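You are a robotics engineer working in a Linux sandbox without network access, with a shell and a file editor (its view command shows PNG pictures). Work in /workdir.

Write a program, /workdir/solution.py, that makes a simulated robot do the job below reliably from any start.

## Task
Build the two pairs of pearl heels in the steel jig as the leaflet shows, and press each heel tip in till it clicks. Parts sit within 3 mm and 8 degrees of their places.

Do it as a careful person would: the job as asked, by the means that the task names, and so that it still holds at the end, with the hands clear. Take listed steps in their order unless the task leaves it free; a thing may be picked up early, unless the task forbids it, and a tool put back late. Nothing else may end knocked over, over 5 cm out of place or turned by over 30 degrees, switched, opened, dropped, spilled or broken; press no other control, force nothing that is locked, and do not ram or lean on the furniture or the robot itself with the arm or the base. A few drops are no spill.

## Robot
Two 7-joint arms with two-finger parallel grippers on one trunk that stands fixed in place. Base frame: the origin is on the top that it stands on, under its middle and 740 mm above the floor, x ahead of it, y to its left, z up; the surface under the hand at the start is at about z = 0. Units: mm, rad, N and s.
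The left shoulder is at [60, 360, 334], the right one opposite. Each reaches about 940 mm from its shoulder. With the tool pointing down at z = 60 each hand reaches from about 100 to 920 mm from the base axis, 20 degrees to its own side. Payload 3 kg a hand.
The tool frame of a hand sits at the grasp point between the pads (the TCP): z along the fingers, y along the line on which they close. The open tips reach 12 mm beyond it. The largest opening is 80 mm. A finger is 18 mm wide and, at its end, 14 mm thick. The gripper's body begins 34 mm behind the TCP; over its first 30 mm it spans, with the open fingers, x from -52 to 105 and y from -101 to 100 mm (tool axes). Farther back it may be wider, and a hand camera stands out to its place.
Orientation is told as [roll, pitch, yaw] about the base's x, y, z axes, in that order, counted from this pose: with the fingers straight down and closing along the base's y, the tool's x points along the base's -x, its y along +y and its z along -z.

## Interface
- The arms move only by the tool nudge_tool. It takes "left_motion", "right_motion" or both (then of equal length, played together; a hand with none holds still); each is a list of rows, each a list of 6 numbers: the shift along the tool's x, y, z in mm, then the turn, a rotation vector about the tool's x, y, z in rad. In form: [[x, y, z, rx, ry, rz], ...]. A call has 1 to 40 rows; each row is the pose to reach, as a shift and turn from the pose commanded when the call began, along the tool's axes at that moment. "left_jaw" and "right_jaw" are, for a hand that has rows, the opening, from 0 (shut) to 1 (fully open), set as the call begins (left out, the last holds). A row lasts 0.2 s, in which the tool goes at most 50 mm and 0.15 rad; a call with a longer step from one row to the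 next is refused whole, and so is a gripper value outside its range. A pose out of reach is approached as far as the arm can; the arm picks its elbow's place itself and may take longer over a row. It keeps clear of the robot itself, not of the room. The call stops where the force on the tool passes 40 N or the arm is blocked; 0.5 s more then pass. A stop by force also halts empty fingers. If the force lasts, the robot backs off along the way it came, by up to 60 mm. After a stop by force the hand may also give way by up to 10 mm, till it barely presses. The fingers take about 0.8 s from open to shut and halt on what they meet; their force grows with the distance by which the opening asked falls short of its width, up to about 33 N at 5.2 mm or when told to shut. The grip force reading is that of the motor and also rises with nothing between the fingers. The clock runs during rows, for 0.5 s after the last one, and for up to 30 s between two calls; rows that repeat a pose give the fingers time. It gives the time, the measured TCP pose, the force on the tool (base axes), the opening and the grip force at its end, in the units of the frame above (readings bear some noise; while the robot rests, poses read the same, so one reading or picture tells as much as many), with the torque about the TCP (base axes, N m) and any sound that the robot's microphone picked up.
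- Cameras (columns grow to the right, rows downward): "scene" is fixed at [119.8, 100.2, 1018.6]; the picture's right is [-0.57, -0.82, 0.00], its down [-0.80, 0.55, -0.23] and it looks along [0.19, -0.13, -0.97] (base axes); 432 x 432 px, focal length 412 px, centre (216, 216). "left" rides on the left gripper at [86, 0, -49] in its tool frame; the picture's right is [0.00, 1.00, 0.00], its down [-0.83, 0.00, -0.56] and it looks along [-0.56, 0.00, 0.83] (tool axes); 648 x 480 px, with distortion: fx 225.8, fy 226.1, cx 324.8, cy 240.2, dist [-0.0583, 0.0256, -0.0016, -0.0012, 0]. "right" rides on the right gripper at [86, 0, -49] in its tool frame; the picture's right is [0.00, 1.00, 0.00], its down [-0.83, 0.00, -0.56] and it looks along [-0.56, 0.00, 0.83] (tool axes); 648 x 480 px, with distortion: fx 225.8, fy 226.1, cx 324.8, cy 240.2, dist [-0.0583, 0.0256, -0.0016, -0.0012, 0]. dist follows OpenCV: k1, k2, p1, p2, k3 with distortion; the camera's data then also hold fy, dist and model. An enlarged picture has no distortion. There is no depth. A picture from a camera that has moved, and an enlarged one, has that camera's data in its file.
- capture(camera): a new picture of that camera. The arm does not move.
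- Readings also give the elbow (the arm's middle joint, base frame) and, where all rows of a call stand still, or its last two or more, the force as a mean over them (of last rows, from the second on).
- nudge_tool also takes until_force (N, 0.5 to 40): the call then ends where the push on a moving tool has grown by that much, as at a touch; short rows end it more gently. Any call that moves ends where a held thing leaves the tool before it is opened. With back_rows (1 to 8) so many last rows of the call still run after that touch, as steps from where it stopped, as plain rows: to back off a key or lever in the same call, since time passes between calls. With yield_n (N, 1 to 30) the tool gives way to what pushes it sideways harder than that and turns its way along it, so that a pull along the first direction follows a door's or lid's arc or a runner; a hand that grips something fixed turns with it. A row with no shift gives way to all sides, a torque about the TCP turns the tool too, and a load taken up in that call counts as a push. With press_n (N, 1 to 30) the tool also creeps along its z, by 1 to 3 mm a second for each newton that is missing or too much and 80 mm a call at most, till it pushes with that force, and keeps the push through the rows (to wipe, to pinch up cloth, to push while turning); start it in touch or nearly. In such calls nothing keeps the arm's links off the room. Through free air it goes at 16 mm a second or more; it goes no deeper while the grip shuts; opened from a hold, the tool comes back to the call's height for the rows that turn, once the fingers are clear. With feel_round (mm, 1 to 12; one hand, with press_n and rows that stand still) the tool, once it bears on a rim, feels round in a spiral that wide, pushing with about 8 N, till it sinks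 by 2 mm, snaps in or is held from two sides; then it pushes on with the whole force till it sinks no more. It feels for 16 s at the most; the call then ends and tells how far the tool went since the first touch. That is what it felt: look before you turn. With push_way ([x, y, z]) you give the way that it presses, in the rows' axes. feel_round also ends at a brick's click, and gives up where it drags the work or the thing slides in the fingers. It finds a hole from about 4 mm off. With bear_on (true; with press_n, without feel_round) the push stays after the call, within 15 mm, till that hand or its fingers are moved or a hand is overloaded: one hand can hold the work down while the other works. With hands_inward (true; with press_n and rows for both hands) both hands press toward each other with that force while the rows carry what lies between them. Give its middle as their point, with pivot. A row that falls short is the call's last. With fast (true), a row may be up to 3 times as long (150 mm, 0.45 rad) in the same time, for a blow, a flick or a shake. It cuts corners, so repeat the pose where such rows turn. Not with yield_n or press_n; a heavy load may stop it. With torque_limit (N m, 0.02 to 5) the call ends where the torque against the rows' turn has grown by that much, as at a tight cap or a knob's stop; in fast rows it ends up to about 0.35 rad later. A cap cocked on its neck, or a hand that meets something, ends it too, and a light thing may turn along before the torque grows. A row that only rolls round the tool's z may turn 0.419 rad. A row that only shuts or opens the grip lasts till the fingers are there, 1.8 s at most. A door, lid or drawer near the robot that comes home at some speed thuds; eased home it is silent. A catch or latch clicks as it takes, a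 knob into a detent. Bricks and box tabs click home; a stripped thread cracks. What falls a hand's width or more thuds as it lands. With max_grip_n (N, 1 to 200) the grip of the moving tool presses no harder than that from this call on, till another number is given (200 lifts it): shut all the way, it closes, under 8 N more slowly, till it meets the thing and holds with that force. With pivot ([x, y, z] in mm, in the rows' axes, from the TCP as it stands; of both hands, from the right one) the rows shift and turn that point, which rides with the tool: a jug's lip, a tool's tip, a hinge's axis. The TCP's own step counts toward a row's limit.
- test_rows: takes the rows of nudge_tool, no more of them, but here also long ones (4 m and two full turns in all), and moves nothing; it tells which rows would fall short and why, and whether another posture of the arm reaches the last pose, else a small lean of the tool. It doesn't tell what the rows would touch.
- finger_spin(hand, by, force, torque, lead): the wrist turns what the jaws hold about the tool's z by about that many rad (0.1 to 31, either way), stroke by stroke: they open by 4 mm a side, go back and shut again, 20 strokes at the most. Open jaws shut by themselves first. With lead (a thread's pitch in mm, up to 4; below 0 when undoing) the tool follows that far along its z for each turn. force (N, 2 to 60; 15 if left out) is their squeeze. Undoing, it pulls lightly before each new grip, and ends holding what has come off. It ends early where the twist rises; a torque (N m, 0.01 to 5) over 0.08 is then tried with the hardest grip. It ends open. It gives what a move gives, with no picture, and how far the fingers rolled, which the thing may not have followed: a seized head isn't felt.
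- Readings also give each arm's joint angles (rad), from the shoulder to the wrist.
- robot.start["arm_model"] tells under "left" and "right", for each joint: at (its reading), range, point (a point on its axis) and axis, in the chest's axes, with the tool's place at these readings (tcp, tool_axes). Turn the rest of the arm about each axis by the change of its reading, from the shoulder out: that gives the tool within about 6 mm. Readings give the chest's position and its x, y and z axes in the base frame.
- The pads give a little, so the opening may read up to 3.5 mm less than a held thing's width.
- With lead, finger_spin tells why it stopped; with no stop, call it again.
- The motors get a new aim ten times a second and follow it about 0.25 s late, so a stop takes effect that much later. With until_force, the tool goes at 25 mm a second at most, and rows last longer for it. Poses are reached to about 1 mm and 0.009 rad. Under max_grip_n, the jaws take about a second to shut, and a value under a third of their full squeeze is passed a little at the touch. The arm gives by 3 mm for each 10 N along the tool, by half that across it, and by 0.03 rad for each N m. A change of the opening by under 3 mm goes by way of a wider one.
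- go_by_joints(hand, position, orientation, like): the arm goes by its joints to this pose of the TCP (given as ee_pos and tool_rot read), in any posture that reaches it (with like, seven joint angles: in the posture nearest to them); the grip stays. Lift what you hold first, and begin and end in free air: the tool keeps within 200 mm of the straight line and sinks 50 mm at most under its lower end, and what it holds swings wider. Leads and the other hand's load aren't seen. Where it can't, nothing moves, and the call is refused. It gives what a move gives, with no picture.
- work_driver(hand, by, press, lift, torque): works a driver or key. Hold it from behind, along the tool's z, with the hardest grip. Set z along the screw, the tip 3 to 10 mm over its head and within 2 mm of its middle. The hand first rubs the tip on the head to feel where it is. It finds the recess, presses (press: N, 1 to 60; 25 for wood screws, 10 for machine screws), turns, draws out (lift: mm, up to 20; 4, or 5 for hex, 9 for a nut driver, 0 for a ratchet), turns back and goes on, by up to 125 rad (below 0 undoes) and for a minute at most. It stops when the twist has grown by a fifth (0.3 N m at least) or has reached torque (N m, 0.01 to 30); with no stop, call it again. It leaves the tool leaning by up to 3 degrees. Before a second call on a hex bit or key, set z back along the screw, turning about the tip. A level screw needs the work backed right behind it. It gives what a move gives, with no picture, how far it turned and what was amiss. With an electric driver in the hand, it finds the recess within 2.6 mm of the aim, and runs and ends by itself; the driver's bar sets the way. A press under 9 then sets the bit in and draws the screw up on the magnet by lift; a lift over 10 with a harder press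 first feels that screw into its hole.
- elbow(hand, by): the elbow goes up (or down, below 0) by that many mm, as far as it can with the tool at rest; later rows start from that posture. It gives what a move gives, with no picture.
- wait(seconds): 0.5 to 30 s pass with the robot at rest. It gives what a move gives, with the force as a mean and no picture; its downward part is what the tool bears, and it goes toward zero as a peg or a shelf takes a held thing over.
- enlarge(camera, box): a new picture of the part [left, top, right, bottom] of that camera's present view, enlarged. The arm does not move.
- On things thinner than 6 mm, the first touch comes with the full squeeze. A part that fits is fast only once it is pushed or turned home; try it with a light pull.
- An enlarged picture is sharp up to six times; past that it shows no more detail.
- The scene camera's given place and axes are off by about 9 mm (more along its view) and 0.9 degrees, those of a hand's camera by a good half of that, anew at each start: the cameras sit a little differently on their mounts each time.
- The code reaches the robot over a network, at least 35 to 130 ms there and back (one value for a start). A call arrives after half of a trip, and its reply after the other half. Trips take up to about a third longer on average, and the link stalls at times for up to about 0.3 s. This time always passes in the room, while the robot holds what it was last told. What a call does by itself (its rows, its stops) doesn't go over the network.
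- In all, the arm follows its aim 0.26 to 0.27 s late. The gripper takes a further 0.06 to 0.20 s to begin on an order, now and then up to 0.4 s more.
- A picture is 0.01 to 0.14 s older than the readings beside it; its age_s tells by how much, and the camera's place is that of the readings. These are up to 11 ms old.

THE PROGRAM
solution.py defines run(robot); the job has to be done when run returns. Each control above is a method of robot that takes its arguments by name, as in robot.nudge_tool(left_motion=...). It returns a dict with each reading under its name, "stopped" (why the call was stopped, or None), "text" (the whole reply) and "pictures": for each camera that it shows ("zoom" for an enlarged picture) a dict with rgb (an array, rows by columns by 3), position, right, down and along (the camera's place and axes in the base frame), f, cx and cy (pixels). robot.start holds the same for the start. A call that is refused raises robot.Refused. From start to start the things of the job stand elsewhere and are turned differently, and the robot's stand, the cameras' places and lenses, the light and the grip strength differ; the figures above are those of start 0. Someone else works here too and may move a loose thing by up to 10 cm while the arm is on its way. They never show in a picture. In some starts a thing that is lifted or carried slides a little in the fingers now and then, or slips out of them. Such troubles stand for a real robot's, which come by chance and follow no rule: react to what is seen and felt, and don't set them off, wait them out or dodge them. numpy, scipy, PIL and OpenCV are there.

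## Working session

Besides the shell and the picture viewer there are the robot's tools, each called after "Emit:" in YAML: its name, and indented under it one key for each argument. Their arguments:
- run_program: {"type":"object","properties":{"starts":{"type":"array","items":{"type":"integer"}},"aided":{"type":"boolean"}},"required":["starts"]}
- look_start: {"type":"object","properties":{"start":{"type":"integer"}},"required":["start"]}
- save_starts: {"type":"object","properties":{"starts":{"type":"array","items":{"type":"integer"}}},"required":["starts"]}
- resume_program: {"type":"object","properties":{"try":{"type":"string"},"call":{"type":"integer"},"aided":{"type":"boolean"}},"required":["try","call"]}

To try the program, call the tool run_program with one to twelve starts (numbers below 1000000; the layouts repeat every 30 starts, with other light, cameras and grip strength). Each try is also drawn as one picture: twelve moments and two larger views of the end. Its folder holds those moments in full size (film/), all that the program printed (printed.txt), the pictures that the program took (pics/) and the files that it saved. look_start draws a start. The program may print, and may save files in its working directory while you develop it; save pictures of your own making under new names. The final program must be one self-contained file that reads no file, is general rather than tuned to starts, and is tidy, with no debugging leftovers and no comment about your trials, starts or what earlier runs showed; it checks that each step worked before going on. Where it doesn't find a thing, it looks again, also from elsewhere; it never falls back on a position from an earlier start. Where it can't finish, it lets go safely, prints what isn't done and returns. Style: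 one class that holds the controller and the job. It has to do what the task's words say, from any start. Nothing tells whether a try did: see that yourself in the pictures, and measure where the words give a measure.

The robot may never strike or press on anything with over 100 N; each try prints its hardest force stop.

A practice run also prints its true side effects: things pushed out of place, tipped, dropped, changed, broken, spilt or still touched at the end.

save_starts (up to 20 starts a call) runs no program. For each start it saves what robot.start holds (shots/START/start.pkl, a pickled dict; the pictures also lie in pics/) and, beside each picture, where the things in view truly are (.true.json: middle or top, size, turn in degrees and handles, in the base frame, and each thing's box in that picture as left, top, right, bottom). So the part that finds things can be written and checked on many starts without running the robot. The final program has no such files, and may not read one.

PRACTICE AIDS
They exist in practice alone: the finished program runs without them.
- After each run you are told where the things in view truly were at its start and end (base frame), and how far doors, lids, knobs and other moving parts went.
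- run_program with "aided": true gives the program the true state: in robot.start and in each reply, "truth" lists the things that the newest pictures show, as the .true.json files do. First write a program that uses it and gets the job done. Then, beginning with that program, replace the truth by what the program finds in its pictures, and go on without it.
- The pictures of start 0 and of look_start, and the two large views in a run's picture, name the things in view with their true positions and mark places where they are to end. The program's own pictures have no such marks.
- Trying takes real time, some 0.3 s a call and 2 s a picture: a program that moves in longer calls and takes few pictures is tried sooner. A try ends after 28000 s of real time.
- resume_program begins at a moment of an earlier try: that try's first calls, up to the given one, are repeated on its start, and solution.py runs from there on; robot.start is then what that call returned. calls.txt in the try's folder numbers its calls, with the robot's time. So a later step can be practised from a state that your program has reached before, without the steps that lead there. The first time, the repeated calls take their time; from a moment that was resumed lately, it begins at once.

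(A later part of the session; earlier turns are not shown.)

```bash
cd /workdir && cat src/00_head.py src/10_geom.py src/20_contour.py
```

```text
"""Build two pairs of pearl heels in the steel jig, in the order of the leaflet.

Lengths are in mm. A pose is a 4 x 4 matrix in the base frame. Things are found by fitting their
contours to enlarged pictures of the hand cameras, which are first calibrated on the jig.
"""
import heapq
from functools import partial
from types import SimpleNamespace as Record

import cv2
import numpy as np
from scipy import sparse
from scipy.spatial.transform import Rotation

HANDS = ('left', 'right')
UP = np.array([0.0, 0.0, 1.0])
TOOL_DOWN = np.diag([-1.0, 1.0, -1.0])
WRIST, WIDE_OPEN, HOVER = 207.0, 80.0, 110.0
PARKED = np.array([0.0, -1.1, 0.0, 2.3, 0.0, 1.95, 0.0])
JOINT_WEIGHTS = np.array([1.0, 1.0, 0.8, 0.8, 0.5, 0.5, 0.35])
RAY_STEPS = np.array([0.8, 1.6, 3, 5, 7.5, 10, 14, 19, 25, 32, 40])
FINE = (1.2, 0.8, 0.5, 0.35)
VIEW_RADIUS = {'block': 45, 'keeper': 110, 'ring': 22, 'pearl': 24, 'tip': 22}
# Where along the jig the camera aims, the hand's yaw from the arm's heading, and the side that it looks from.
CALIBRATION_VIEWS = ((0, 0.0, (-0.6, 0, 1)), (90, 1.5, (0, 0.2, 1)), (-90, 1.0, (-0.2, 0, 1)),
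                     (90, -0.5, (0.1, 0, 1)), (-90, -1.4, (0, 0.2, 1)), (0, -2.3, (-0.3, -0.2, 1)))

# The kit. The jig's frame lies on the table, under the middle of the row of pockets; y runs along the row.
MAT_TOP, POCKET_FLOOR, POCKET_RIM, POST_SHOULDER, POST_TOP = 9.0, 19.8, 22.2, 34.0, 46.0
MAT_HALF = np.array([170.0, 420.0])
POCKET_YS, POST_Y = (87.0, 29.0, -29.0, -87.0), 132.0
POCKET_RADIUS, POCKET_FLAT = 22.5, 18.3
KEEPER_HALF, KEEPER_EDGE = np.array([26.0, 146.0, 4.0]), 99.0
SHOULDER, TUBE_TOP, PIN_LENGTH = 26.0, 60.0, 11.9
KIT = {('block', 'pink'): 2, ('block', 'silver'): 2, ('ring', 'gold'): 2, ('ring', 'silver'): 2,
       ('pearl', 'white'): 2, ('pearl', 'grey'): 2, ('tip', 'black'): 4}

# Turned parts, with z along the axis. outer, bore: (z, radius). flat: how far from the axis the -x side is cut.
# rims: (radius, z, fillet, rise of the two faces' normals, shows as a crease, polarity).
# flanks: (radius, z, rise of the normal, length). grip: the stretch of the axis that the pads take hold of.
# floor: the fingers stay above this z.
SHAPES = {
    'block': Record(
        flat=17.4, ball=0, width=8.0, grip=(37.0, 55.0), floor=29.0, bottom=0.0, top=60.0, middle=20.0,
        outer=[(0, 21.4), (8, 21.1), (12, 18), (16, 15.2), (20, 13.3), (25.9, 11.7), (26, 4), (60, 3.8)],
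        bore=[(50, -1), (57, 1.6), (60, 2.5)],
        rims=[(21.5, 0.2, 0.2, -90, 0, 0, 0), (17.9, 6.6, 3.8, 0, 40, 0, 0), (12.0, 25.9, 0, 15, 90, 1, 0),
              (3.45, 60.1, 0, 35, 90, 1, 0), (2.5, 60.1, 0, 90, 150, 1, -1), (3.97, 59.2, 0, 0, 35, 0, 0)],
        flanks=[(21.7, z, 0, 2) for z in (2, 4, 6)] + [(3.97, z, 0, 2.5) for z in np.arange(28, 59, 2.5)]),
    'ring': Record(
        flat=99, ball=0, width=25.0, grip=(-3.7, 3.7), floor=-3.0, bottom=-3.75, top=3.75, middle=0.0,
        outer=[(-3.7, 10), (-2.8, 12.5), (2.8, 12.5), (3.7, 10)],
        bore=[(-3.7, 5.2), (-2.9, 4.4), (2.9, 4.4), (3.7, 5.2)],
        rims=[(12.05, 2.8, 0.5, -30, 80, 0, 0), (12.05, -2.8, 0.5, -80, 30, 0, 0),
              (12.55, 3.0, 0, -90, 0, 1, 0), (12.55, -3.0, 0, 0, 90, 1, 0),
              (5.17, 3.7, 0, 90, 135, 1, 0), (4.38, 2.9, 0, 135, 180, 1, 0),
              (5.17, -3.7, 0, -90, -135, 1, 0), (4.38, -2.9, 0, -135, -180, 1, 0)],
        flanks=[]),
    'pearl': Record(
        flat=99, ball=14.98, width=30.0, grip=(-5.0, 5.0), floor=-12.0, bottom=-13.0, top=13.0, middle=0.0,
        outer=[(z, np.sqrt(15 ** 2 - z ** 2) - 0.1) for z in np.linspace(-13, 13, 15)],
        bore=[(-13, 5.2), (-12.2, 4.4), (12.2, 4.4), (13, 5.2)],
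        rims=[(5.17, 13.0, 0, 90, 135, 1, 0), (4.38, 12.2, 0, 135, 180, 1, -1), (7.2, 13.0, 0, 60, 90, 0, 0),
              (5.17, -13.0, 0, -90, -135, 1, 0), (4.38, -12.2, 0, -135, -180, 1, -1), (7.2, -13.0, 0, -90, -60, 0, 0)],
        flanks=[]),
    'tip': Record(
        flat=99, ball=0, width=18.0, grip=(-5.5, 5.5), floor=-9.5, bottom=-17.4, top=6.0, middle=0.0,
        outer=[(-17.4, 1.6), (-5.5, 1.6), (-5.4, 8.7), (6, 8.7)], bore=[(0, -1)],
        rims=[(7.65, 4.7, 1.3, 0, 90, 0, 0), (8.95, -1.3, 0, -1, 1, 1, -1), (8.65, -5.2, 0.3, -90, 0, 1, 0),
              (0.6, -16.4, 1.0, -90, 0, 0, 0)],
        flanks=[(8.95, z, 0, 2) for z in (-4, 0, 2, 4)] + [(1.6, z, 0, 1.5) for z in np.arange(-15.5, -6, 1.5)]),
}


# ---------------------------------------------------------------- geometry

def unit(v):
    v = np.asarray(v, float)
    return v / np.maximum(np.linalg.norm(v, axis=-1, keepdims=True), 1e-12)


def dot(a, b):
    return np.einsum('...i,...i->...', a, b)


def turn(vector):
    """Rotation matrices of rotation vectors."""
    return Rotation.from_rotvec(np.array(vector, float)).as_matrix()


def turn_vector(matrix):
    """Rotation vectors of rotation matrices."""
    sine = (matrix - np.swapaxes(matrix, -1, -2))[..., (2, 0, 1), (1, 2, 0)] / 2
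    angle = np.arctan2(np.linalg.norm(sine, axis=-1), (np.trace(matrix, axis1=-2, axis2=-1) - 1) / 2)
    if angle.max() > 3.1:
        return Rotation.from_matrix(np.array(matrix)).as_rotvec()
    return unit(sine) * angle[..., None]


def angle_between(a, b):
    return np.arccos(np.clip(dot(unit(a), unit(b)), -1, 1))


def swing(a, b):
    """The shortest rotation that takes direction a to direction b."""
    axis = np.cross(a, b)
    if np.linalg.norm(axis) < 1e-9:
        axis = np.cross(a, [0.6, 0.48, 0.64])
    return turn(unit(axis) * angle_between(a, b))


def frame(position=(0, 0, 0), rotation=None):
    """A pose as a 4 x 4 matrix; stacks of positions or rotations give stacks of poses."""
    position = np.asarray(position, float)
    rotation = np.eye(3) if rotation is None else np.asarray(rotation, float)
    pose = np.zeros(np.broadcast_shapes(position.shape[:-1], rotation.shape[:-2]) + (4, 4))
    pose[..., :3, :3], pose[..., :3, 3], pose[..., 3, 3] = rotation, position, 1
    return pose


def inverse(pose):
    return np.linalg.inv(pose)


def carry(pose, points):
    """Points (..., n, 3) given in a pose's own frame, in the outer frame."""
    return points @ np.swapaxes(pose[..., :3, :3], -1, -2) + pose[..., None, :3, 3]


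def shifted(pose, shift):
    moved = pose.copy()
    moved[..., :3, 3] += shift
    return moved


def spins(count):
    return frame(rotation=turn(np.arange(count)[:, None] * 2 * np.pi / count * UP))


def spun_toward(pose, side):
    """The pose turned about its own z axis till its y axis comes nearest to a direction."""
    x, y, _ = side @ pose[:3, :3]
    return pose @ frame(rotation=turn(UP * np.arctan2(-x, y)))


def tool_axes(roll=0.0, pitch=0.0, yaw=0.0):
    return Rotation.from_euler('xyz', [roll, pitch, yaw]).as_matrix() @ TOOL_DOWN


def sphere_directions(count):
    k = np.arange(count) + 0.5
    z = 1 - 2 * k / count
    azimuth = k * np.pi * (3 - np.sqrt(5))
    return np.c_[np.sqrt(1 - z * z) * np.cos(azimuth), np.sqrt(1 - z * z) * np.sin(azimuth), z]


# ---------------------------------------------------------------- contour models
# A model maps eye positions (h, 3), given in the thing's frame, to its contour: points (h, n, 3),
# unit directions across the contour, a mask of those in sight, and for each point its polarity
# (+1 brighter along that direction, -1 darker, 0 either) and the length of contour it stands for.

def edge_points(eye, points, outward, low, high, fillet, crease):
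    """Contour along a level edge between two faces whose normals rise by `low` and `high` degrees."""
    sight = unit(eye[:, None] - points)
    n0, n1 = (outward * np.cos(a)[..., None] + UP * np.sin(a)[..., None] for a in np.radians([low, high]))
    f0, f1 = dot(n0, sight), dot(n1, sight)
    outline = (f0 > 0) != (f1 > 0)
    across = unit(np.cross(np.cross(UP, outward), sight))
    sense = np.where(outline, dot(across, n0 + n1), dot(across, n1 - n0))
    across = across * np.sign(sense)[..., None]
    points = points + fillet[..., None] * np.where(outline[..., None], across, unit(n0 + n1))
    return points, across, outline | (crease & (f0 > 0))


def rim_contour(shape, eye):
    rims = np.array(shape.rims, float)
    counts = np.clip((rims[:, 0] + rims[:, 2]) * 3, 16, 54).astype(int)
    r, z, fillet, low, high, crease, polarity = np.repeat(rims, counts, 0).T
    azimuth = np.concatenate([(np.arange(n) + 0.5) * 2 * np.pi / n for n in counts])
    outward = np.c_[np.cos(azimuth), np.sin(azimuth), 0 * azimuth]
    points = outward * r[:, None] + UP * z[:, None]
    length = 2 * np.pi * (r + fillet) / np.repeat(counts, counts)
    cut = points[:, 0] < fillet - shape.flat
    points[cut, 0], outward[cut] = fillet[cut] - shape.flat, (-1, 0, 0)
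    return edge_points(eye, points, outward, low, high, fillet, crease > 0) + (polarity, length)


def flank_contour(shape, eye):
    """Where the line of sight grazes the smooth sides of a turned part."""
    r, z, rise, length = np.repeat(np.array(shape.flanks, float), 2, 0).T
    rise, side = np.radians(rise), np.resize([1, -1], len(r))
    reach = np.maximum(np.hypot(eye[:, :1], eye[:, 1:2]), 1e-6)
    cosine = (r - np.tan(rise) * (eye[:, 2:] - z)) / reach
    azimuth = np.arctan2(eye[:, 1:2], eye[:, :1]) + side * np.arccos(np.clip(cosine, -1, 1))
    outward = np.stack([np.cos(azimuth), np.sin(azimuth), 0 * azimuth], -1)
    points = outward * r[:, None] + UP * z[:, None]
    across = outward * np.cos(rise)[:, None] + UP * np.sin(rise)[:, None]
    seen = (abs(cosine) < 1) & ((r < 0.7 * shape.flat) | (outward[..., 0] > -0.6))
    return points, across, seen, 0 * r, length


def ball_contour(shape, eye, count=48):
    sight = unit(eye)[:, None]
    first = unit(np.cross(sight, [0.6, 0.48, 0.64]))
    around = (np.arange(count) * 2 * np.pi / count)[:, None]
    sine = (shape.ball / np.linalg.norm(eye, axis=1))[:, None, None]
    across = (first * np.cos(around) + np.cross(sight, first) * np.sin(around)) * np.sqrt(1 - sine ** 2) + sight * sine
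    points = across * shape.ball
    seen = abs(points[..., 2]) < shape.outer[-1][0] - 0.3
    return points, across, seen, np.zeros(count), np.full(count, 2 * np.pi * shape.ball / count)


def join_contours(pieces):
    return tuple(np.concatenate([piece[k] for piece in pieces], 1 if k < 3 else 0) for k in range(5))


def within(shape, points):
    """Which points lie in the material of a turned part."""
    r, z = np.hypot(points[..., 0], points[..., 1]), points[..., 2]
    return ((r < np.interp(z, *np.transpose(shape.outer), left=0, right=0) - 0.15)
            & (r > np.interp(z, *np.transpose(shape.bore)) + 0.15) & (points[..., 0] > 0.2 - shape.flat))


def part_contour(shape, eye):
    pieces = [rim_contour(shape, eye)]
    if shape.flanks:
        pieces.append(flank_contour(shape, eye))
    if shape.ball:
        pieces.append(ball_contour(shape, eye))
    points, across, seen, polarity, length = join_contours(pieces)
    start = points[seen]
    rays = start[:, None] + unit(eye[np.nonzero(seen)[0]] - start)[:, None] * RAY_STEPS[:, None]
    seen[seen] = ~within(shape, rays).any(1)
    return points, across, seen, polarity, length


# ---------------------------------------------------------------- fitting models to pictures

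def camera_pose(picture):
    axes = np.c_[picture['right'], picture['down'], picture['along']]
    return frame(picture['position'], Rotation.from_matrix(axes).as_matrix())


def make_view(picture, pose, tool=None, opening=WIDE_OPEN):
    return Record(rgb=np.asarray(picture['rgb']), f=picture['f'], centre=np.array([picture['cx'], picture['cy']]) - 0.5,
                  pose=pose, tool=tool, screens=hand_screens(opening), blurs={})


def project(view, points):
    local = (points - view.pose[:3, 3]) @ view.pose[:3, :3]
    return view.centre + view.f * local[..., :2] / np.maximum(local[..., 2:], 1e-3)


def sight_lines(view, pixels):
    pixels = (np.asarray(pixels, float) - view.centre) / view.f
    return unit(np.concatenate([pixels, np.ones_like(pixels[..., :1])], -1) @ view.pose[:3, :3].T)


def on_level(view, pixels, height):
    """Where the lines of sight through these pixels meet the level plane at that height."""
    lines = sight_lines(view, pixels)
    return view.pose[:3, 3] + lines * (height - view.pose[2, 3]) / np.minimum(lines[..., 2:], -1e-3)


def in_picture(view, pixels, margin=3):
    rows, columns = view.rgb.shape[:2]
    return ((pixels > margin) & (pixels < (columns - 1 - margin, rows - 1 - margin))).all(-1)


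def sample(image, pixels):
    """Interpolated values of an image at pixels of any shape (..., 2)."""
    flat = pixels.reshape(-1, 2).astype(np.float32)
    padded = np.zeros((len(flat) // 1024 + 1, 1024, 2), np.float32)
    padded.reshape(-1, 2)[:len(flat)] = flat
    values = cv2.remap(image, padded, None, cv2.INTER_LINEAR, borderMode=cv2.BORDER_REPLICATE)
    return values.reshape((-1,) + image.shape[2:])[:len(flat)].reshape(pixels.shape[:-1] + image.shape[2:])


def smoothed(view, sigma):
    """The picture blurred by about sigma pixels, on a scale on which shade hides no contrast."""
    level = int(np.clip(round(2 * np.log2(max(sigma, 0.1))), 0, 8))
    if level not in view.blurs:
        tone = 50 * np.log(view.rgb.astype(np.float32) + 45)
        view.blurs[level] = cv2.GaussianBlur(tone, (0, 0), 2 ** (level / 2))
    return view.blurs[level], 2 ** (level / 2)


def unhidden(view, points):
    """Which points are in the picture and not behind the fingers or the hand."""
    pixels = project(view, points)
    clear = in_picture(view, pixels) & ((points - view.pose[:3, 3]) @ view.pose[:3, 2] > 10)
    if view.tool is not None:
        to_tool = inverse(view.tool)
        eye = carry(to_tool, view.pose[None, :3, 3])[0]
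        span = carry(to_tool, points) - eye
        span[abs(span) < 1e-9] = 1e-9
        for low, high in view.screens:
            a, b = (low - eye) / span, (high - eye) / span
            enter, leave = np.minimum(a, b).max(-1), np.maximum(a, b).min(-1)
            clear &= (enter > leave) | (enter > 1) | (leave < 0)
    return clear


def find_edges(view, points, across, polarity, reach):
    """For each contour point: how far (mm) the likeliest edge within reach lies, and how clear it is (0 to 1)."""
    pixels = project(view, points)
    stride = project(view, points + 0.1 * across) * 10 - pixels * 10
    scale = np.median(np.linalg.norm(stride, axis=1))
    step = max(reach / 5, 0.6 / scale)
    image, sigma = smoothed(view, 0.8 * step * scale)
    offsets = np.arange(-7, 8) * step
    profile = sample(image, pixels[:, None] + stride[:, None] * offsets[:, None])
    slope = (profile[:, 2:] - profile[:, :-2]) * max(1, sigma / (step * scale))
    bright = slope.mean(2)
    power = np.sqrt(bright ** 2 + 2 * ((slope - bright[..., None]) ** 2).sum(2))
    power = np.where(polarity[:, None] * bright < 0, 0.15 * power, power)
    before, here, after = power[:, :-2], power[:, 1:-1], power[:, 2:]
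    merit = ((here >= before) & (here >= after)) * here / (here + 12) * np.exp(-0.5 * (np.arange(-5, 6) / 3.5) ** 2)
    row, best = np.arange(len(points)), merit.argmax(1)
    before, here, after = before[row, best], here[row, best], after[row, best]
    offset = (best - 5 + np.clip(0.5 * (before - after) / np.minimum(before - 2 * here + after, -1e-6), -.5, .5)) * step
    along = unit(stride[:, ::-1] * (1, -1)) * sigma * 1.5
    ends = sample(image, (pixels + stride * offset[:, None])[:, None] + np.stack([along, -along], 1))
    here = np.maximum(here - 0.7 * abs((ends[:, 0] - ends[:, 1]).mean(1)), 0)
    return offset, (merit[row, best] > 0) * here ** 2 / (here ** 2 + 2.5 ** 2)


def measure(view, model, poses, reach):
    """Compare a model at several poses with one picture. One row for each contour point in sight."""
    eye = np.einsum('hji,hj->hi', poses[:, :3, :3], view.pose[:3, 3] - poses[:, :3, 3])
    points, across, seen, polarity, length = model(eye)
    points, across = carry(poses, points), across @ np.swapaxes(poses[:, :3, :3], 1, 2)
    seen[seen] = unhidden(view, points[seen])
    owner, index = np.nonzero(seen)
    points, across = points[seen], across[seen]
    offset, clarity = find_edges(view, points, across, polarity[index], reach) if len(owner) else np.zeros((2, 0))
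    return Record(owner=owner, index=index, points=points, across=across, offset=offset, clarity=clarity,
                  length=length[index])


def fit(views, model, poses, reaches, prior=None):
    """Draw each pose onto the edges of the pictures, searching `reaches` mm in turn.

    prior(poses) gives further equations: rows (h, k, 6) on shift and turn, and their right sides (h, k).
    Returns the poses, the length of contour that each explains, and the share that this is of all in sight.
    """
    poses = np.array(poses, float).reshape(-1, 4, 4)
    count = len(poses)
    for reach in reaches:
        found = [measure(view, model, poses, reach) for view in views]
        owner, points, across, offset, clarity, length = (
            np.concatenate([getattr(f, name) for f in found])
            for name in ('owner', 'points', 'across', 'offset', 'clarity', 'length'))
        rows = np.c_[across, np.cross(points - poses[owner, :3, 3], across)]
        gather = sparse.csr_matrix((np.ones(len(owner)), (owner, np.arange(len(owner)))), (count, len(owner)))
        base = np.tile(np.diag([0.05] * 3 + [8.0] * 3) / reach ** 2, (count, 1, 1))
        pull = np.zeros((count, 6))
        if prior:
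            extra, wanted = prior(poses)
            base += np.swapaxes(extra, 1, 2) @ extra
            pull += np.einsum('hki,hk->hi', extra, wanted)
        squares = (rows[:, :, None] * rows[:, None]).reshape(-1, 36)
        miss = offset
        for spread in (0.6 * reach, 0.35 * reach, 0.25 * reach):
            weight = clarity / (1 + (miss / spread) ** 2) ** 2 / (0.08 + 0.4 * reach) ** 2
            normal = base + (gather @ (squares * weight[:, None])).reshape(-1, 6, 6)
            step = np.linalg.solve(normal, (pull + gather @ (rows * (weight * offset)[:, None]))[..., None])[..., 0]
            miss = offset - dot(rows, step[owner])
        poses = frame(poses[:, :3, 3] + step[:, :3], turn(step[:, 3:]) @ poses[:, :3, :3])
    explained = gather @ (length * clarity * np.exp(-0.5 * (miss / (0.06 + 0.25 * reach)) ** 2))
    return poses, explained, explained / np.maximum(gather @ length, 1e-6)
```

```bash
cd /workdir && cat src/25_models.py src/30_detect.py
```

```text
def straight(start, end, count):
    """Points along a line; the material lies to its left."""
    start, end = np.array(start, float), np.array(end, float)
    way = unit(end - start)
    points = start + (end - start) * ((np.arange(count) + 0.5) / count)[:, None]
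    return points, np.tile([way[1], -way[0]], (count, 1)), np.full(count, np.linalg.norm(end - start) / count)


def hollow(y, radius, count, span=np.pi):
    """Points round a hole on the y axis."""
    azimuth = span * (2 * (np.arange(count) + 0.5) / count - 1)
    around = np.c_[np.cos(azimuth), np.sin(azimuth)]
    return (0, y) + radius * around, -around, np.full(count, 2 * span * radius / count)


def level_edges(*edges):
    """A model out of (outline, z, rise of the two faces' normals, crease, polarity)."""
    table = np.vstack([np.c_[points, np.full(len(points), z), outward, 0 * length, length, np.tile(rest, (len(points), 1))]
                       for (points, outward, length), z, *rest in edges])

    def contour(eye):
        low, high, crease, polarity = table[:, 7:].T
        return edge_points(eye, table[:, :3], table[:, 3:6], low, high, 0 * low, crease > 0) + (polarity, table[:, 6])
    return contour


def jig_model(pockets=POCKET_YS):
    walls = [straight((-30, 116), (-30, -116), 60), straight((30, -116), (30, 116), 60),
             straight((-28, -116), (28, -116), 14), straight((28, 116), (-28, 116), 14)]
    for y in pockets:
        walls += [hollow(y, POCKET_RADIUS, 40, 2.35), straight((-POCKET_FLAT, y - 10), (-POCKET_FLAT, y + 10), 8)]
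    label = [straight((-44.2, 108), (-44.2, 8), 24), straight((-32, 8), (-32, 108), 24),
             straight((-44, 8), (-33, 8), 5), straight((-33, 108), (-44, 108), 5)]
    return level_edges(*[(wall, POCKET_RIM, 0, 90, 0, 1) for wall in walls],
                       *[(wall, POCKET_FLOOR, -1, 1, 1, -1) for wall in walls],
                       *[(side, POCKET_FLOOR - 0.4, 89, 91, 1, 0) for side in label])


def keeper_model():
    x, y, z = KEEPER_HALF
    sides = [straight((-x, y - 8), (-x, 8 - y), 56), straight((x, 8 - y), (x, y - 8), 56),
             straight((8 - x, -y), (x - 8, -y), 10), straight((x - 8, y), (8 - x, y), 10)]
    holes = [hollow(at, 17.1, 32) for at in POCKET_YS]
    eyes = [hollow(at, 4.5, 14) for at in (POST_Y, -POST_Y)]
    return level_edges(*[(edge, z, 0, 90, 1, 0) for edge in sides + holes + eyes],
                       *[(edge, -z, -90, 0, 0, 0) for edge in sides + holes])


MODELS = {kind: partial(part_contour, shape) for kind, shape in SHAPES.items()}
MODELS.update(keeper=keeper_model(), jig=jig_model())


def model_above(kind, height):
    """The model of what shows of a thing over that height."""
    def contour(eye):
        points, across, seen, polarity, length = MODELS[kind](eye)
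        return points, across, seen & (points[..., 2] > height), polarity, length
    return contour


def held_near(target, shift, lean, spin=0.0, side=None):
    """A prior for fit(): the pose lies within `shift` mm, `lean` and `spin` rad of a target.

    These count along the target's axes, or with its y axis turned toward `side`.
    """
    weights = 1 / np.r_[np.broadcast_to(shift, 3), np.broadcast_to(lean, 2), spin or np.inf]
    axes = (target if side is None else spun_toward(target, side))[:3, :3].T

    def equations(poses):
        rows = np.zeros((len(poses), 6, 6))
        rows[:, :3, :3], rows[:, 3:, 3:] = axes, axes
        twist = turn_vector(target[:3, :3] @ np.swapaxes(poses[:, :3, :3], 1, 2)) if spin else np.cross(poses[:, :3, 2], axes[2])
        gap = np.c_[(target[:3, 3] - poses[:, :3, 3]) @ axes.T, twist @ axes.T]
        return rows * weights[:, None], gap * weights
    return equations


def calibrate(views, mount, jig, reaches):
    """The camera's true mount on the tool and the jig's pose, from pictures of the jig taken from several sides."""
    for reach in reaches:
        rows, offset, clarity = [], [], []
        for view in views:
            view.pose = view.tool @ mount
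            found = measure(view, MODELS['jig'], jig[None], reach)
            points, across = carry(inverse(view.pose), found.points), found.across @ view.pose[:3, :3]
            rows.append(np.c_[-across, -np.cross(points, across),
                              found.across, np.cross(found.points - jig[:3, 3], found.across)])
            offset.append(found.offset)
            clarity.append(found.clarity)
        rows, offset, clarity = np.vstack(rows), np.concatenate(offset), np.concatenate(clarity)
        stiffness = np.array([0.2, 0.2, 0.2, 1e4, 1e4, 1e4, 0.01, 0.01, 300, 3e7, 3e7, 100]) * max(1, reach) ** 2
        wanted = np.r_[np.zeros(8), -jig[2, 3], np.cross(jig[:3, 2], UP)[:2], 0]
        miss = offset
        for spread in (0.6, 0.4, 0.3, 0.3):
            weight = clarity / (1 + (miss / (spread * reach)) ** 2) ** 2
            step = np.linalg.solve(rows.T @ (rows * weight[:, None]) + np.diag(stiffness),
                                   rows.T @ (weight * offset) + stiffness * wanted)
            miss = offset - rows @ step
        mount = mount @ frame(step[:3], turn(step[3:6]))
        jig = frame(jig[:3, 3] + step[6:9], turn(step[9:]) @ jig[:3, :3])
    for view in views:
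        view.pose = view.tool @ mount
    return mount, jig, np.mean((clarity > 0.4) & (abs(miss) < 0.3))


def top_view(view, corner, size, pixel, height):
    """The picture laid onto a level plane (rows along x, columns along y), and where it has content."""
    x, y = np.meshgrid(*(start + np.arange(0, length, pixel) for start, length in zip(corner, size)), indexing='ij')
    points = np.stack([x, y, np.full_like(x, height)], -1)
    scale = view.f / np.linalg.norm(view.pose[:3, 3] - points.mean((0, 1)))
    image = cv2.GaussianBlur(view.rgb.astype(np.float32), (0, 0), max(0.4 * pixel * scale, 0.3))
    return sample(image, project(view, points)), unhidden(view, points.reshape(-1, 3)).reshape(x.shape)


def colour_features(rgb):
    """Brightness, greenness and blueness of colours, all as logarithms."""
    red, green, blue = np.moveaxis(np.log(np.asarray(rgb, np.float32) + 12), -1, 0)
    return np.stack([(red + green + blue) / 3, green - (red + blue) / 2 + 0.3 * (blue - red), blue - (red + green) / 2], -1)


def spot_jig(view):
    """The level pose at which the jig's pattern on the green mat best matches a picture, and how well."""
    corner, pixel = np.array([100.0, -800.0]), 2.0
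    image, valid = top_view(view, corner, (520, 1600), pixel, POCKET_RIM)
    features = colour_features(image)
    layers = [np.where(valid, layer, np.median(layer[valid]) if valid.any() else 0).astype(np.float32)
              for layer in (features[..., 0], np.clip(features[..., 1], 0, 0.25))]
    noise = np.random.default_rng(0).normal(0, 0.02, valid.shape).astype(np.float32)
    best = (-1, None)
    for yaw in np.radians(np.arange(-15, 16, 2.5)):
        grid = np.stack(np.meshgrid(np.arange(-70, 71, pixel), np.arange(-174, 175, pixel), indexing='ij'), -1)
        x, y = np.moveaxis(grid @ turn(UP * yaw)[:2, :2], -1, 0)
        steel, nest = (abs(x + 5) < 41) & (abs(y) < 150), (abs(x) < 30) & (abs(y) < 116)
        pocket = (np.hypot(x, abs(abs(y) - 58) - 29) < POCKET_RADIUS) & (x > -POCKET_FLAT)
        patterns = (0.4 + 0.6 * steel - 1.0 * nest + 0.8 * pocket, 1.0 - steel)
        match = sum(cv2.matchTemplate(layer + noise, pattern.astype(np.float32), cv2.TM_CCOEFF_NORMED)
                    for layer, pattern in zip(layers, patterns)) / 2
        if match.max() > best[0]:
            cell = np.array(np.unravel_index(match.argmax(), match.shape))
            best = (match.max(), frame(np.r_[corner + cell * pixel + (70, 174), 0], turn(UP * yaw)))
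    return best


def locate_jig(view):
    """Where the jig seems to be in one picture of a hand's camera, or None."""
    rough = spot_jig(view)[1]
    starts = [rough @ frame((0, y, z)) for y in (-3, 0, 3) for z in (-8, 0, 8)]
    level = held_near(rough, 50, 0.01)
    poses, _, share = fit([view], MODELS['jig'], starts, (6, 4, 3, 2, 1.2, 0.8), level)
    return poses[share.argmax()] if share.max() > 0.45 else None


def rough_calibration(views, seen_at, mount):
    """The shift of the camera's mount and the jig's pose that best explain where it seemed to be."""
    rows = np.vstack([np.c_[-view.tool[:3, :3], np.eye(3)] for view in views] + [np.diag([0.02] * 3 + [0, 0, 1])])
    wanted = np.concatenate([pose[:3, 3] for pose in seen_at] + [np.zeros(6)])
    solution = np.linalg.lstsq(rows, wanted, rcond=None)[0]
    yaw = np.mean([np.arctan2(pose[1, 0], pose[0, 0]) for pose in seen_at])
    return shifted(mount, solution[:3]), frame(solution[3:], turn(UP * yaw))


# ---------------------------------------------------------------- finding the parts

def on_mat(jig, points):
    local = (points - jig[:3, 3]) @ jig[:3, :3]
    return (abs(local[..., :2]) < MAT_HALF).all(-1)


def resting_height(kind, axes):
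    """How high a part's origin lies over a level support, for each direction of its axis."""
    z, r = np.transpose(SHAPES[kind].outer)
    rise = axes[:, 2:]
    return (r * np.sqrt(np.maximum(1 - rise ** 2, 0)) - z * rise).max(1)


def resting(kind, jig, slack):
    """A prior for fit(): the part rests on the mat or the table, to within `slack` mm."""
    def equations(poses):
        rows = np.zeros((len(poses), 1, 6))
        rows[:, 0, 2] = 1 / slack
        height = MAT_TOP * on_mat(jig, poses[:, :3, 3]) + resting_height(kind, poses[:, :3, 2])
        return rows, (height - poses[:, 2, 3])[:, None] / slack
    return equations


def upright(kind, jig, slack):
    """A prior for fit(): the part stands on the mat or the table, to within `slack` mm."""
    def equations(poses):
        rows = np.zeros((len(poses), 3, 6))
        rows[:, 0, 2], rows[:, 1, 3], rows[:, 2, 4] = 1 / slack, 1 / 0.002, 1 / 0.002
        height = MAT_TOP * on_mat(jig, poses[:, :3, 3]) - SHAPES[kind].bottom
        return rows, np.c_[(height - poses[:, 2, 3]) / slack, np.cross(poses[:, :3, 2], UP)[:, :2] / 0.002]
    return equations


def middle_of(kind, pose):
    return pose[..., :3, 3] + pose[..., :3, 2] * (SHAPES[kind].middle if kind in SHAPES else 0)


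def pixel_scale(view, point):
    """Pixels for each mm at a point."""
    return view.f / np.linalg.norm(point - view.pose[:3, 3])


def edge_field(view, point, blur):
    """For each pixel, twice the direction of the edges within about `blur` mm, weighted by their clarity."""
    scale = pixel_scale(view, point)
    image, sigma = smoothed(view, 0.3 * scale)
    across, down = (cv2.Sobel(image, cv2.CV_32F, *order) * sigma / 4 for order in ((1, 0), (0, 1)))
    xx, yy, xy = dot(across, across), dot(down, down), dot(across, down)
    return cv2.GaussianBlur(np.stack([xx - yy, 2 * xy], -1) / (xx + yy + 20)[..., None], (0, 0), blur * scale)


def edge_weights(view, points, across):
    """Twice the direction in which a contour is crossed in the picture, to be matched with edge_field()."""
    way = unit(project(view, points + 0.1 * across) - project(view, points))
    return np.c_[way[:, 0] ** 2 - way[:, 1] ** 2, 2 * way[:, 0] * way[:, 1]]


def support(view, kind, pose, blur):
    """How well the picture's edges follow a thing's contour: about 0 by chance, 1 at best."""
    found = measure(view, MODELS[kind], pose[None], blur)
    edges = sample(edge_field(view, pose[:3, 3], blur), project(view, found.points))
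    return dot(edges, edge_weights(view, found.points, found.across)) @ found.length / max(found.length.sum(), 1)


def likely_poses(view, kind, axes, places, jig, spacing, count):
    """The poses, out of a part resting with each of the axes at each of the places, that meet the most edges."""
    centre, middle = places.mean(0), SHAPES[kind].middle
    field = edge_field(view, centre, 0.45 * spacing)
    heights = resting_height(kind, axes)[:, None] * UP
    poses = frame(centre * (1, 1, 0) + heights - middle * axes * (1, 1, 0), [swing(UP, axis) for axis in axes])
    shifts = (places - centre) * (1, 1, 0) + MAT_TOP * on_mat(jig, places)[:, None] * UP
    points, across, seen, _, length = MODELS[kind](np.einsum('hji,hj->hi', poses[:, :3, :3], view.pose[:3, 3] - poses[:, :3, 3]))
    scores = np.zeros((len(axes), len(places)))
    for k, pose in enumerate(poses):
        some = np.flatnonzero(seen[k])[::1 + int(spacing > 2)]
        contour = carry(pose, points[k, some])
        weights = edge_weights(view, contour, across[k, some] @ pose[:3, :3].T) * length[some, None]
        local, moves = (contour - view.pose[:3, 3]) @ view.pose[:3, :3], shifts @ view.pose[:3, :3]
        local = local.astype(np.float32) + moves.astype(np.float32)[:, None]
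        edges = sample(field, local[..., :2] * (np.float32(view.f) / local[..., 2:]) + view.centre.astype(np.float32))
        scores[k] = edges.reshape(len(places), -1) @ weights.ravel() / np.sqrt(length[some].sum())
    axis, place = np.unravel_index(np.argsort(-scores, None)[:40 * count], scores.shape)
    marks = np.c_[places[place, :2], axes[axis] * SHAPES[kind].top * 0.7]
    chosen = []
    for k, mark in enumerate(marks):
        if len(chosen) < count and (not chosen or np.linalg.norm(marks[chosen] - mark, axis=1).min() > 1.5 * spacing):
            chosen.append(k)
    return shifted(poses[axis[chosen]], shifts[place[chosen]])


def places_round(point, radius, spacing):
    steps = np.arange(-(radius // spacing), radius // spacing + 1) * spacing
    x, y = (one.ravel() for one in np.meshgrid(steps, steps))
    return (point + np.c_[x, y, 0 * x])[np.hypot(x, y) <= radius]


def best_fit(views, kind, starts, prior, reaches=(2.5, 1.8, 1.2, 0.8, 0.6)):
    """The best of many start poses, drawn onto the pictures; the poorer ones are dropped on the way."""
    poses = np.array(starts).reshape(-1, 4, 4)
    for count, reach in enumerate(reaches):
        if kind == 'block' and count == len(reaches) - 3:
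            poses = np.concatenate([poses[:3] @ frame(rotation=turn(UP * yaw)) for yaw in np.arange(12) * np.pi / 6])
        poses, explained, share = fit(views, MODELS[kind], poses, [reach] * 2, prior)
        order = np.argsort(-explained * share)[:max(len(poses) // 2, 4)]
        poses, explained, share = poses[order], explained[order], share[order]
    return Record(kind=kind, pose=poses[0], share=share[0], merit=explained[0] * share[0] / len(views))


def refine(view, model, starts, prior, reaches=(3, 2) + FINE):
    """The best of a few start poses that are near the truth, drawn onto a picture, and the share that it explains."""
    poses, explained, share = fit([view], model, starts, np.repeat(reaches, 2), prior)
    best = np.argmax(explained * share)
    return poses[best], share[best]


def tilted_axes(kind):
    """The directions that a resting part's axis may have."""
    axes = sphere_directions({'ring': 150, 'pearl': 300, 'block': 250, 'tip': 100}[kind])
    if kind == 'block':
        leaning = sphere_directions(1200)
        return np.vstack([leaning[leaning[:, 2] > 0.9], axes[(axes[:, 2] < 0.2) & (axes[:, 2] > -0.5)]])
    return axes[axes[:, 2] > {'ring': 0.6, 'pearl': 0.0, 'tip': -1.0}[kind]]


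def outline_mask(view, solids, grow):
    """The pixels that the solids cover, each grown by `grow` mm."""
    mask = np.zeros(view.rgb.shape[:2], np.uint8)
    around = np.arange(16) * np.pi / 8
    for solid in solids:
        section = np.c_[np.cos(around), np.sin(around)] if solid.round else np.array([(1, 1), (1, -1), (-1, -1), (-1, 1)])
        corners = carry(solid.pose, np.vstack([np.c_[section, np.full(len(section), z)] for z in (-1, 1)]) * (solid.half + grow))
        pixels = np.clip(project(view, corners), -2e4, 2e4)
        cv2.fillConvexPoly(mask, cv2.convexHull(pixels.astype(np.int32)), 1)
    return mask > 0


def busy_spots(view, jig, known):
    """Pixels round which the picture has edges that the mat, the table and the known solids don't account for."""
    rows, columns = view.rgb.shape[:2]
    grid = np.stack(np.meshgrid(np.arange(columns), np.arange(rows)), -1)
    ground = on_level(view, grid, MAT_TOP)
    scale = view.f / np.linalg.norm(ground[rows // 2, columns // 2] - view.pose[:3, 3])
    image, sigma = smoothed(view, 0.7 * scale)
    slopes = np.stack([cv2.Sobel(image, cv2.CV_32F, *order) for order in ((1, 0), (0, 1))], -1) * sigma / 4
    power = (slopes ** 2).mean(2).sum(-1)
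    local = (ground - jig[:3, 3]) @ jig[:3, :3]
    outside = (abs(local[..., :2]) - MAT_HALF).max(-1)
    table = (on_level(view, grid, 0) - jig[:3, 3]) @ jig[:3, :3]
    border = (outside > -8.5) & ((abs(table[..., :2]) - MAT_HALF).max(-1) < 6)
    bench = (local[..., 0] > -345) & (local[..., 0] < 300) & (abs(local[..., 1]) < 560)
    clear = unhidden(view, ground[::4, ::4].reshape(-1, 3)).reshape(ground[::4, ::4].shape[:2])
    clear = cv2.resize(cv2.erode(clear.astype(np.uint8), np.ones((5, 5))), (columns, rows)) > 0
    busy = power ** 2 / (power ** 2 + 3.0 ** 4) * (bench & clear & ~border & ~outline_mask(view, known, 2.5))
    busy = cv2.GaussianBlur(busy.astype(np.float32), (0, 0), 8 * scale)
    peaks = (busy > 0.09) & (busy == cv2.dilate(busy, np.ones((int(14 * scale) | 1,) * 2)))
    return grid[peaks][np.argsort(-busy[peaks])]


def surface_colours(view, found):
    """Colours all over a part's body, as colour_features() gives them."""
    z, r = np.transpose(SHAPES[found.kind].outer)
    body = z[r > 5]
    heights, around = np.meshgrid(np.linspace(body[0], min(body[-1], 20), 12) * 0.85, np.arange(24) * np.pi / 12)
    radii = 0.85 * np.minimum(np.interp(heights, z, r), SHAPES[found.kind].flat)
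    points = carry(found.pose, np.stack([radii * np.cos(around), radii * np.sin(around), heights], -1).reshape(-1, 3))
    return colour_features(sample(view.rgb, project(view, points[unhidden(view, points)]))).reshape(-1, 3)


def believable(view, found, solids):
    """Whether a fitted part shows enough of its contour, none of the green mat within it, and has room to be there."""
    colours, balls = surface_colours(view, found), balls_of(found.kind)
    found.trust = (found.share + support(view, found.kind, found.pose, 0.3)) / 2
    return (found.trust > 0.33 and len(colours) > 100 and np.mean(colours[:, 1] > 0.155) < 0.25
            and room_gaps(solids, carry(found.pose[None], balls[:, :3]), balls[:, 3])[0] > -4.5)


def identify(view, point, radius, jig, kinds, solids):
    """The part within `radius` of a point that best explains the picture, or None."""
    found = [best_fit([view], kind, likely_poses(view, kind, UP[None], places_round(point, radius, 1.5), jig, 1.5, 4),
                      upright(kind, jig, 0.5)) for kind in kinds]
    found = [one for one in found if believable(view, one, solids)]
    best = max(found, key=lambda one: one.merit, default=None)
    if best is None or best.share < 0.62:
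        for kind in kinds:
            starts = likely_poses(view, kind, tilted_axes(kind), places_round(point, radius, 2.5), jig, 2.5, 16)
            one = best_fit([view], kind, starts, resting(kind, jig, 3))
            one.merit /= 1.15
            found += [one] * int(believable(view, one, solids))
    return max(found, key=lambda one: one.merit, default=None)


def refit(views, thing, jig):
    """A part's pose from close pictures; it is taken to stand upright unless a lean fits clearly better."""
    free = best_fit(views, thing.kind, thing.pose, resting(thing.kind, jig, 3), FINE)
    start = frame(free.pose[:3, 3], swing(free.pose[:3, 2], UP) @ free.pose[:3, :3])
    standing = best_fit(views, thing.kind, start, upright(thing.kind, jig, 1), FINE)
    return standing if 1.15 * standing.merit > free.merit else free


def mat_colour(views):
    colours = np.concatenate([colour_features(view.rgb[::4, ::4]).reshape(-1, 3) for view in views])
    return np.median(colours[colours[:, 1] > 0.13], 0)


def colour_of(view, found, mat):
    """The name of a part's colour, judged against that of the mat."""
    brightness, green, blue = np.median(surface_colours(view, found), 0) - mat * (1, 0, 1)
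    return {'block': 'pink' if green < -0.12 else 'silver', 'ring': 'gold' if blue < -0.42 else 'silver',
            'pearl': 'white' if brightness - 2 * blue > 0.33 else 'grey', 'tip': 'black'}[found.kind]


def locate_keeper(view, jig):
    """The keeper, fitted to the largest blue patch in front of the leaflet, or None."""
    corner, pixel = jig[:2, 3] - (200, 400), 2.0
    image, valid = top_view(view, corner, (385, 800), pixel, 27)
    blue = cv2.morphologyEx((valid & (colour_features(image)[..., 2] > 0.35)).astype(np.uint8), cv2.MORPH_OPEN, np.ones((2, 2)))
    _, labels, stats, _ = cv2.connectedComponentsWithStats(blue)
    areas = stats[1:, cv2.CC_STAT_AREA] * pixel ** 2
    if not len(areas) or areas.max() < 4000:
        return None
    cells = np.argwhere(labels == 1 + areas.argmax()) * pixel + corner
    along = np.linalg.eigh(np.cov(cells.T))[1][:, 1]
    axes = turn(UP * (np.arctan2(*(along * np.sign(along @ jig[:2, 1]))[::-1]) - np.pi / 2))
    local = cells @ axes[:2, :2]
    rough = frame(axes @ np.r_[(local.min(0) + local.max(0)) / 2, 25], axes)
    sight = unit(view.pose[:3, 3] - rough[:3, 3])
    starts = [shifted(rough, sight * rise + axes[:, 1] * y) for rise in (-12, 0, 12) for y in (-4, 0, 4)]
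    level, leaning = (best_fit([view], 'keeper', starts, held_near(rough, 10, lean), (5, 3, 2, 1.2, 0.8)) for lean in (0.001, 0.1))
    found = level if 1.5 * level.merit > leaning.merit else leaning
    return found if found.share > 0.3 else None
```

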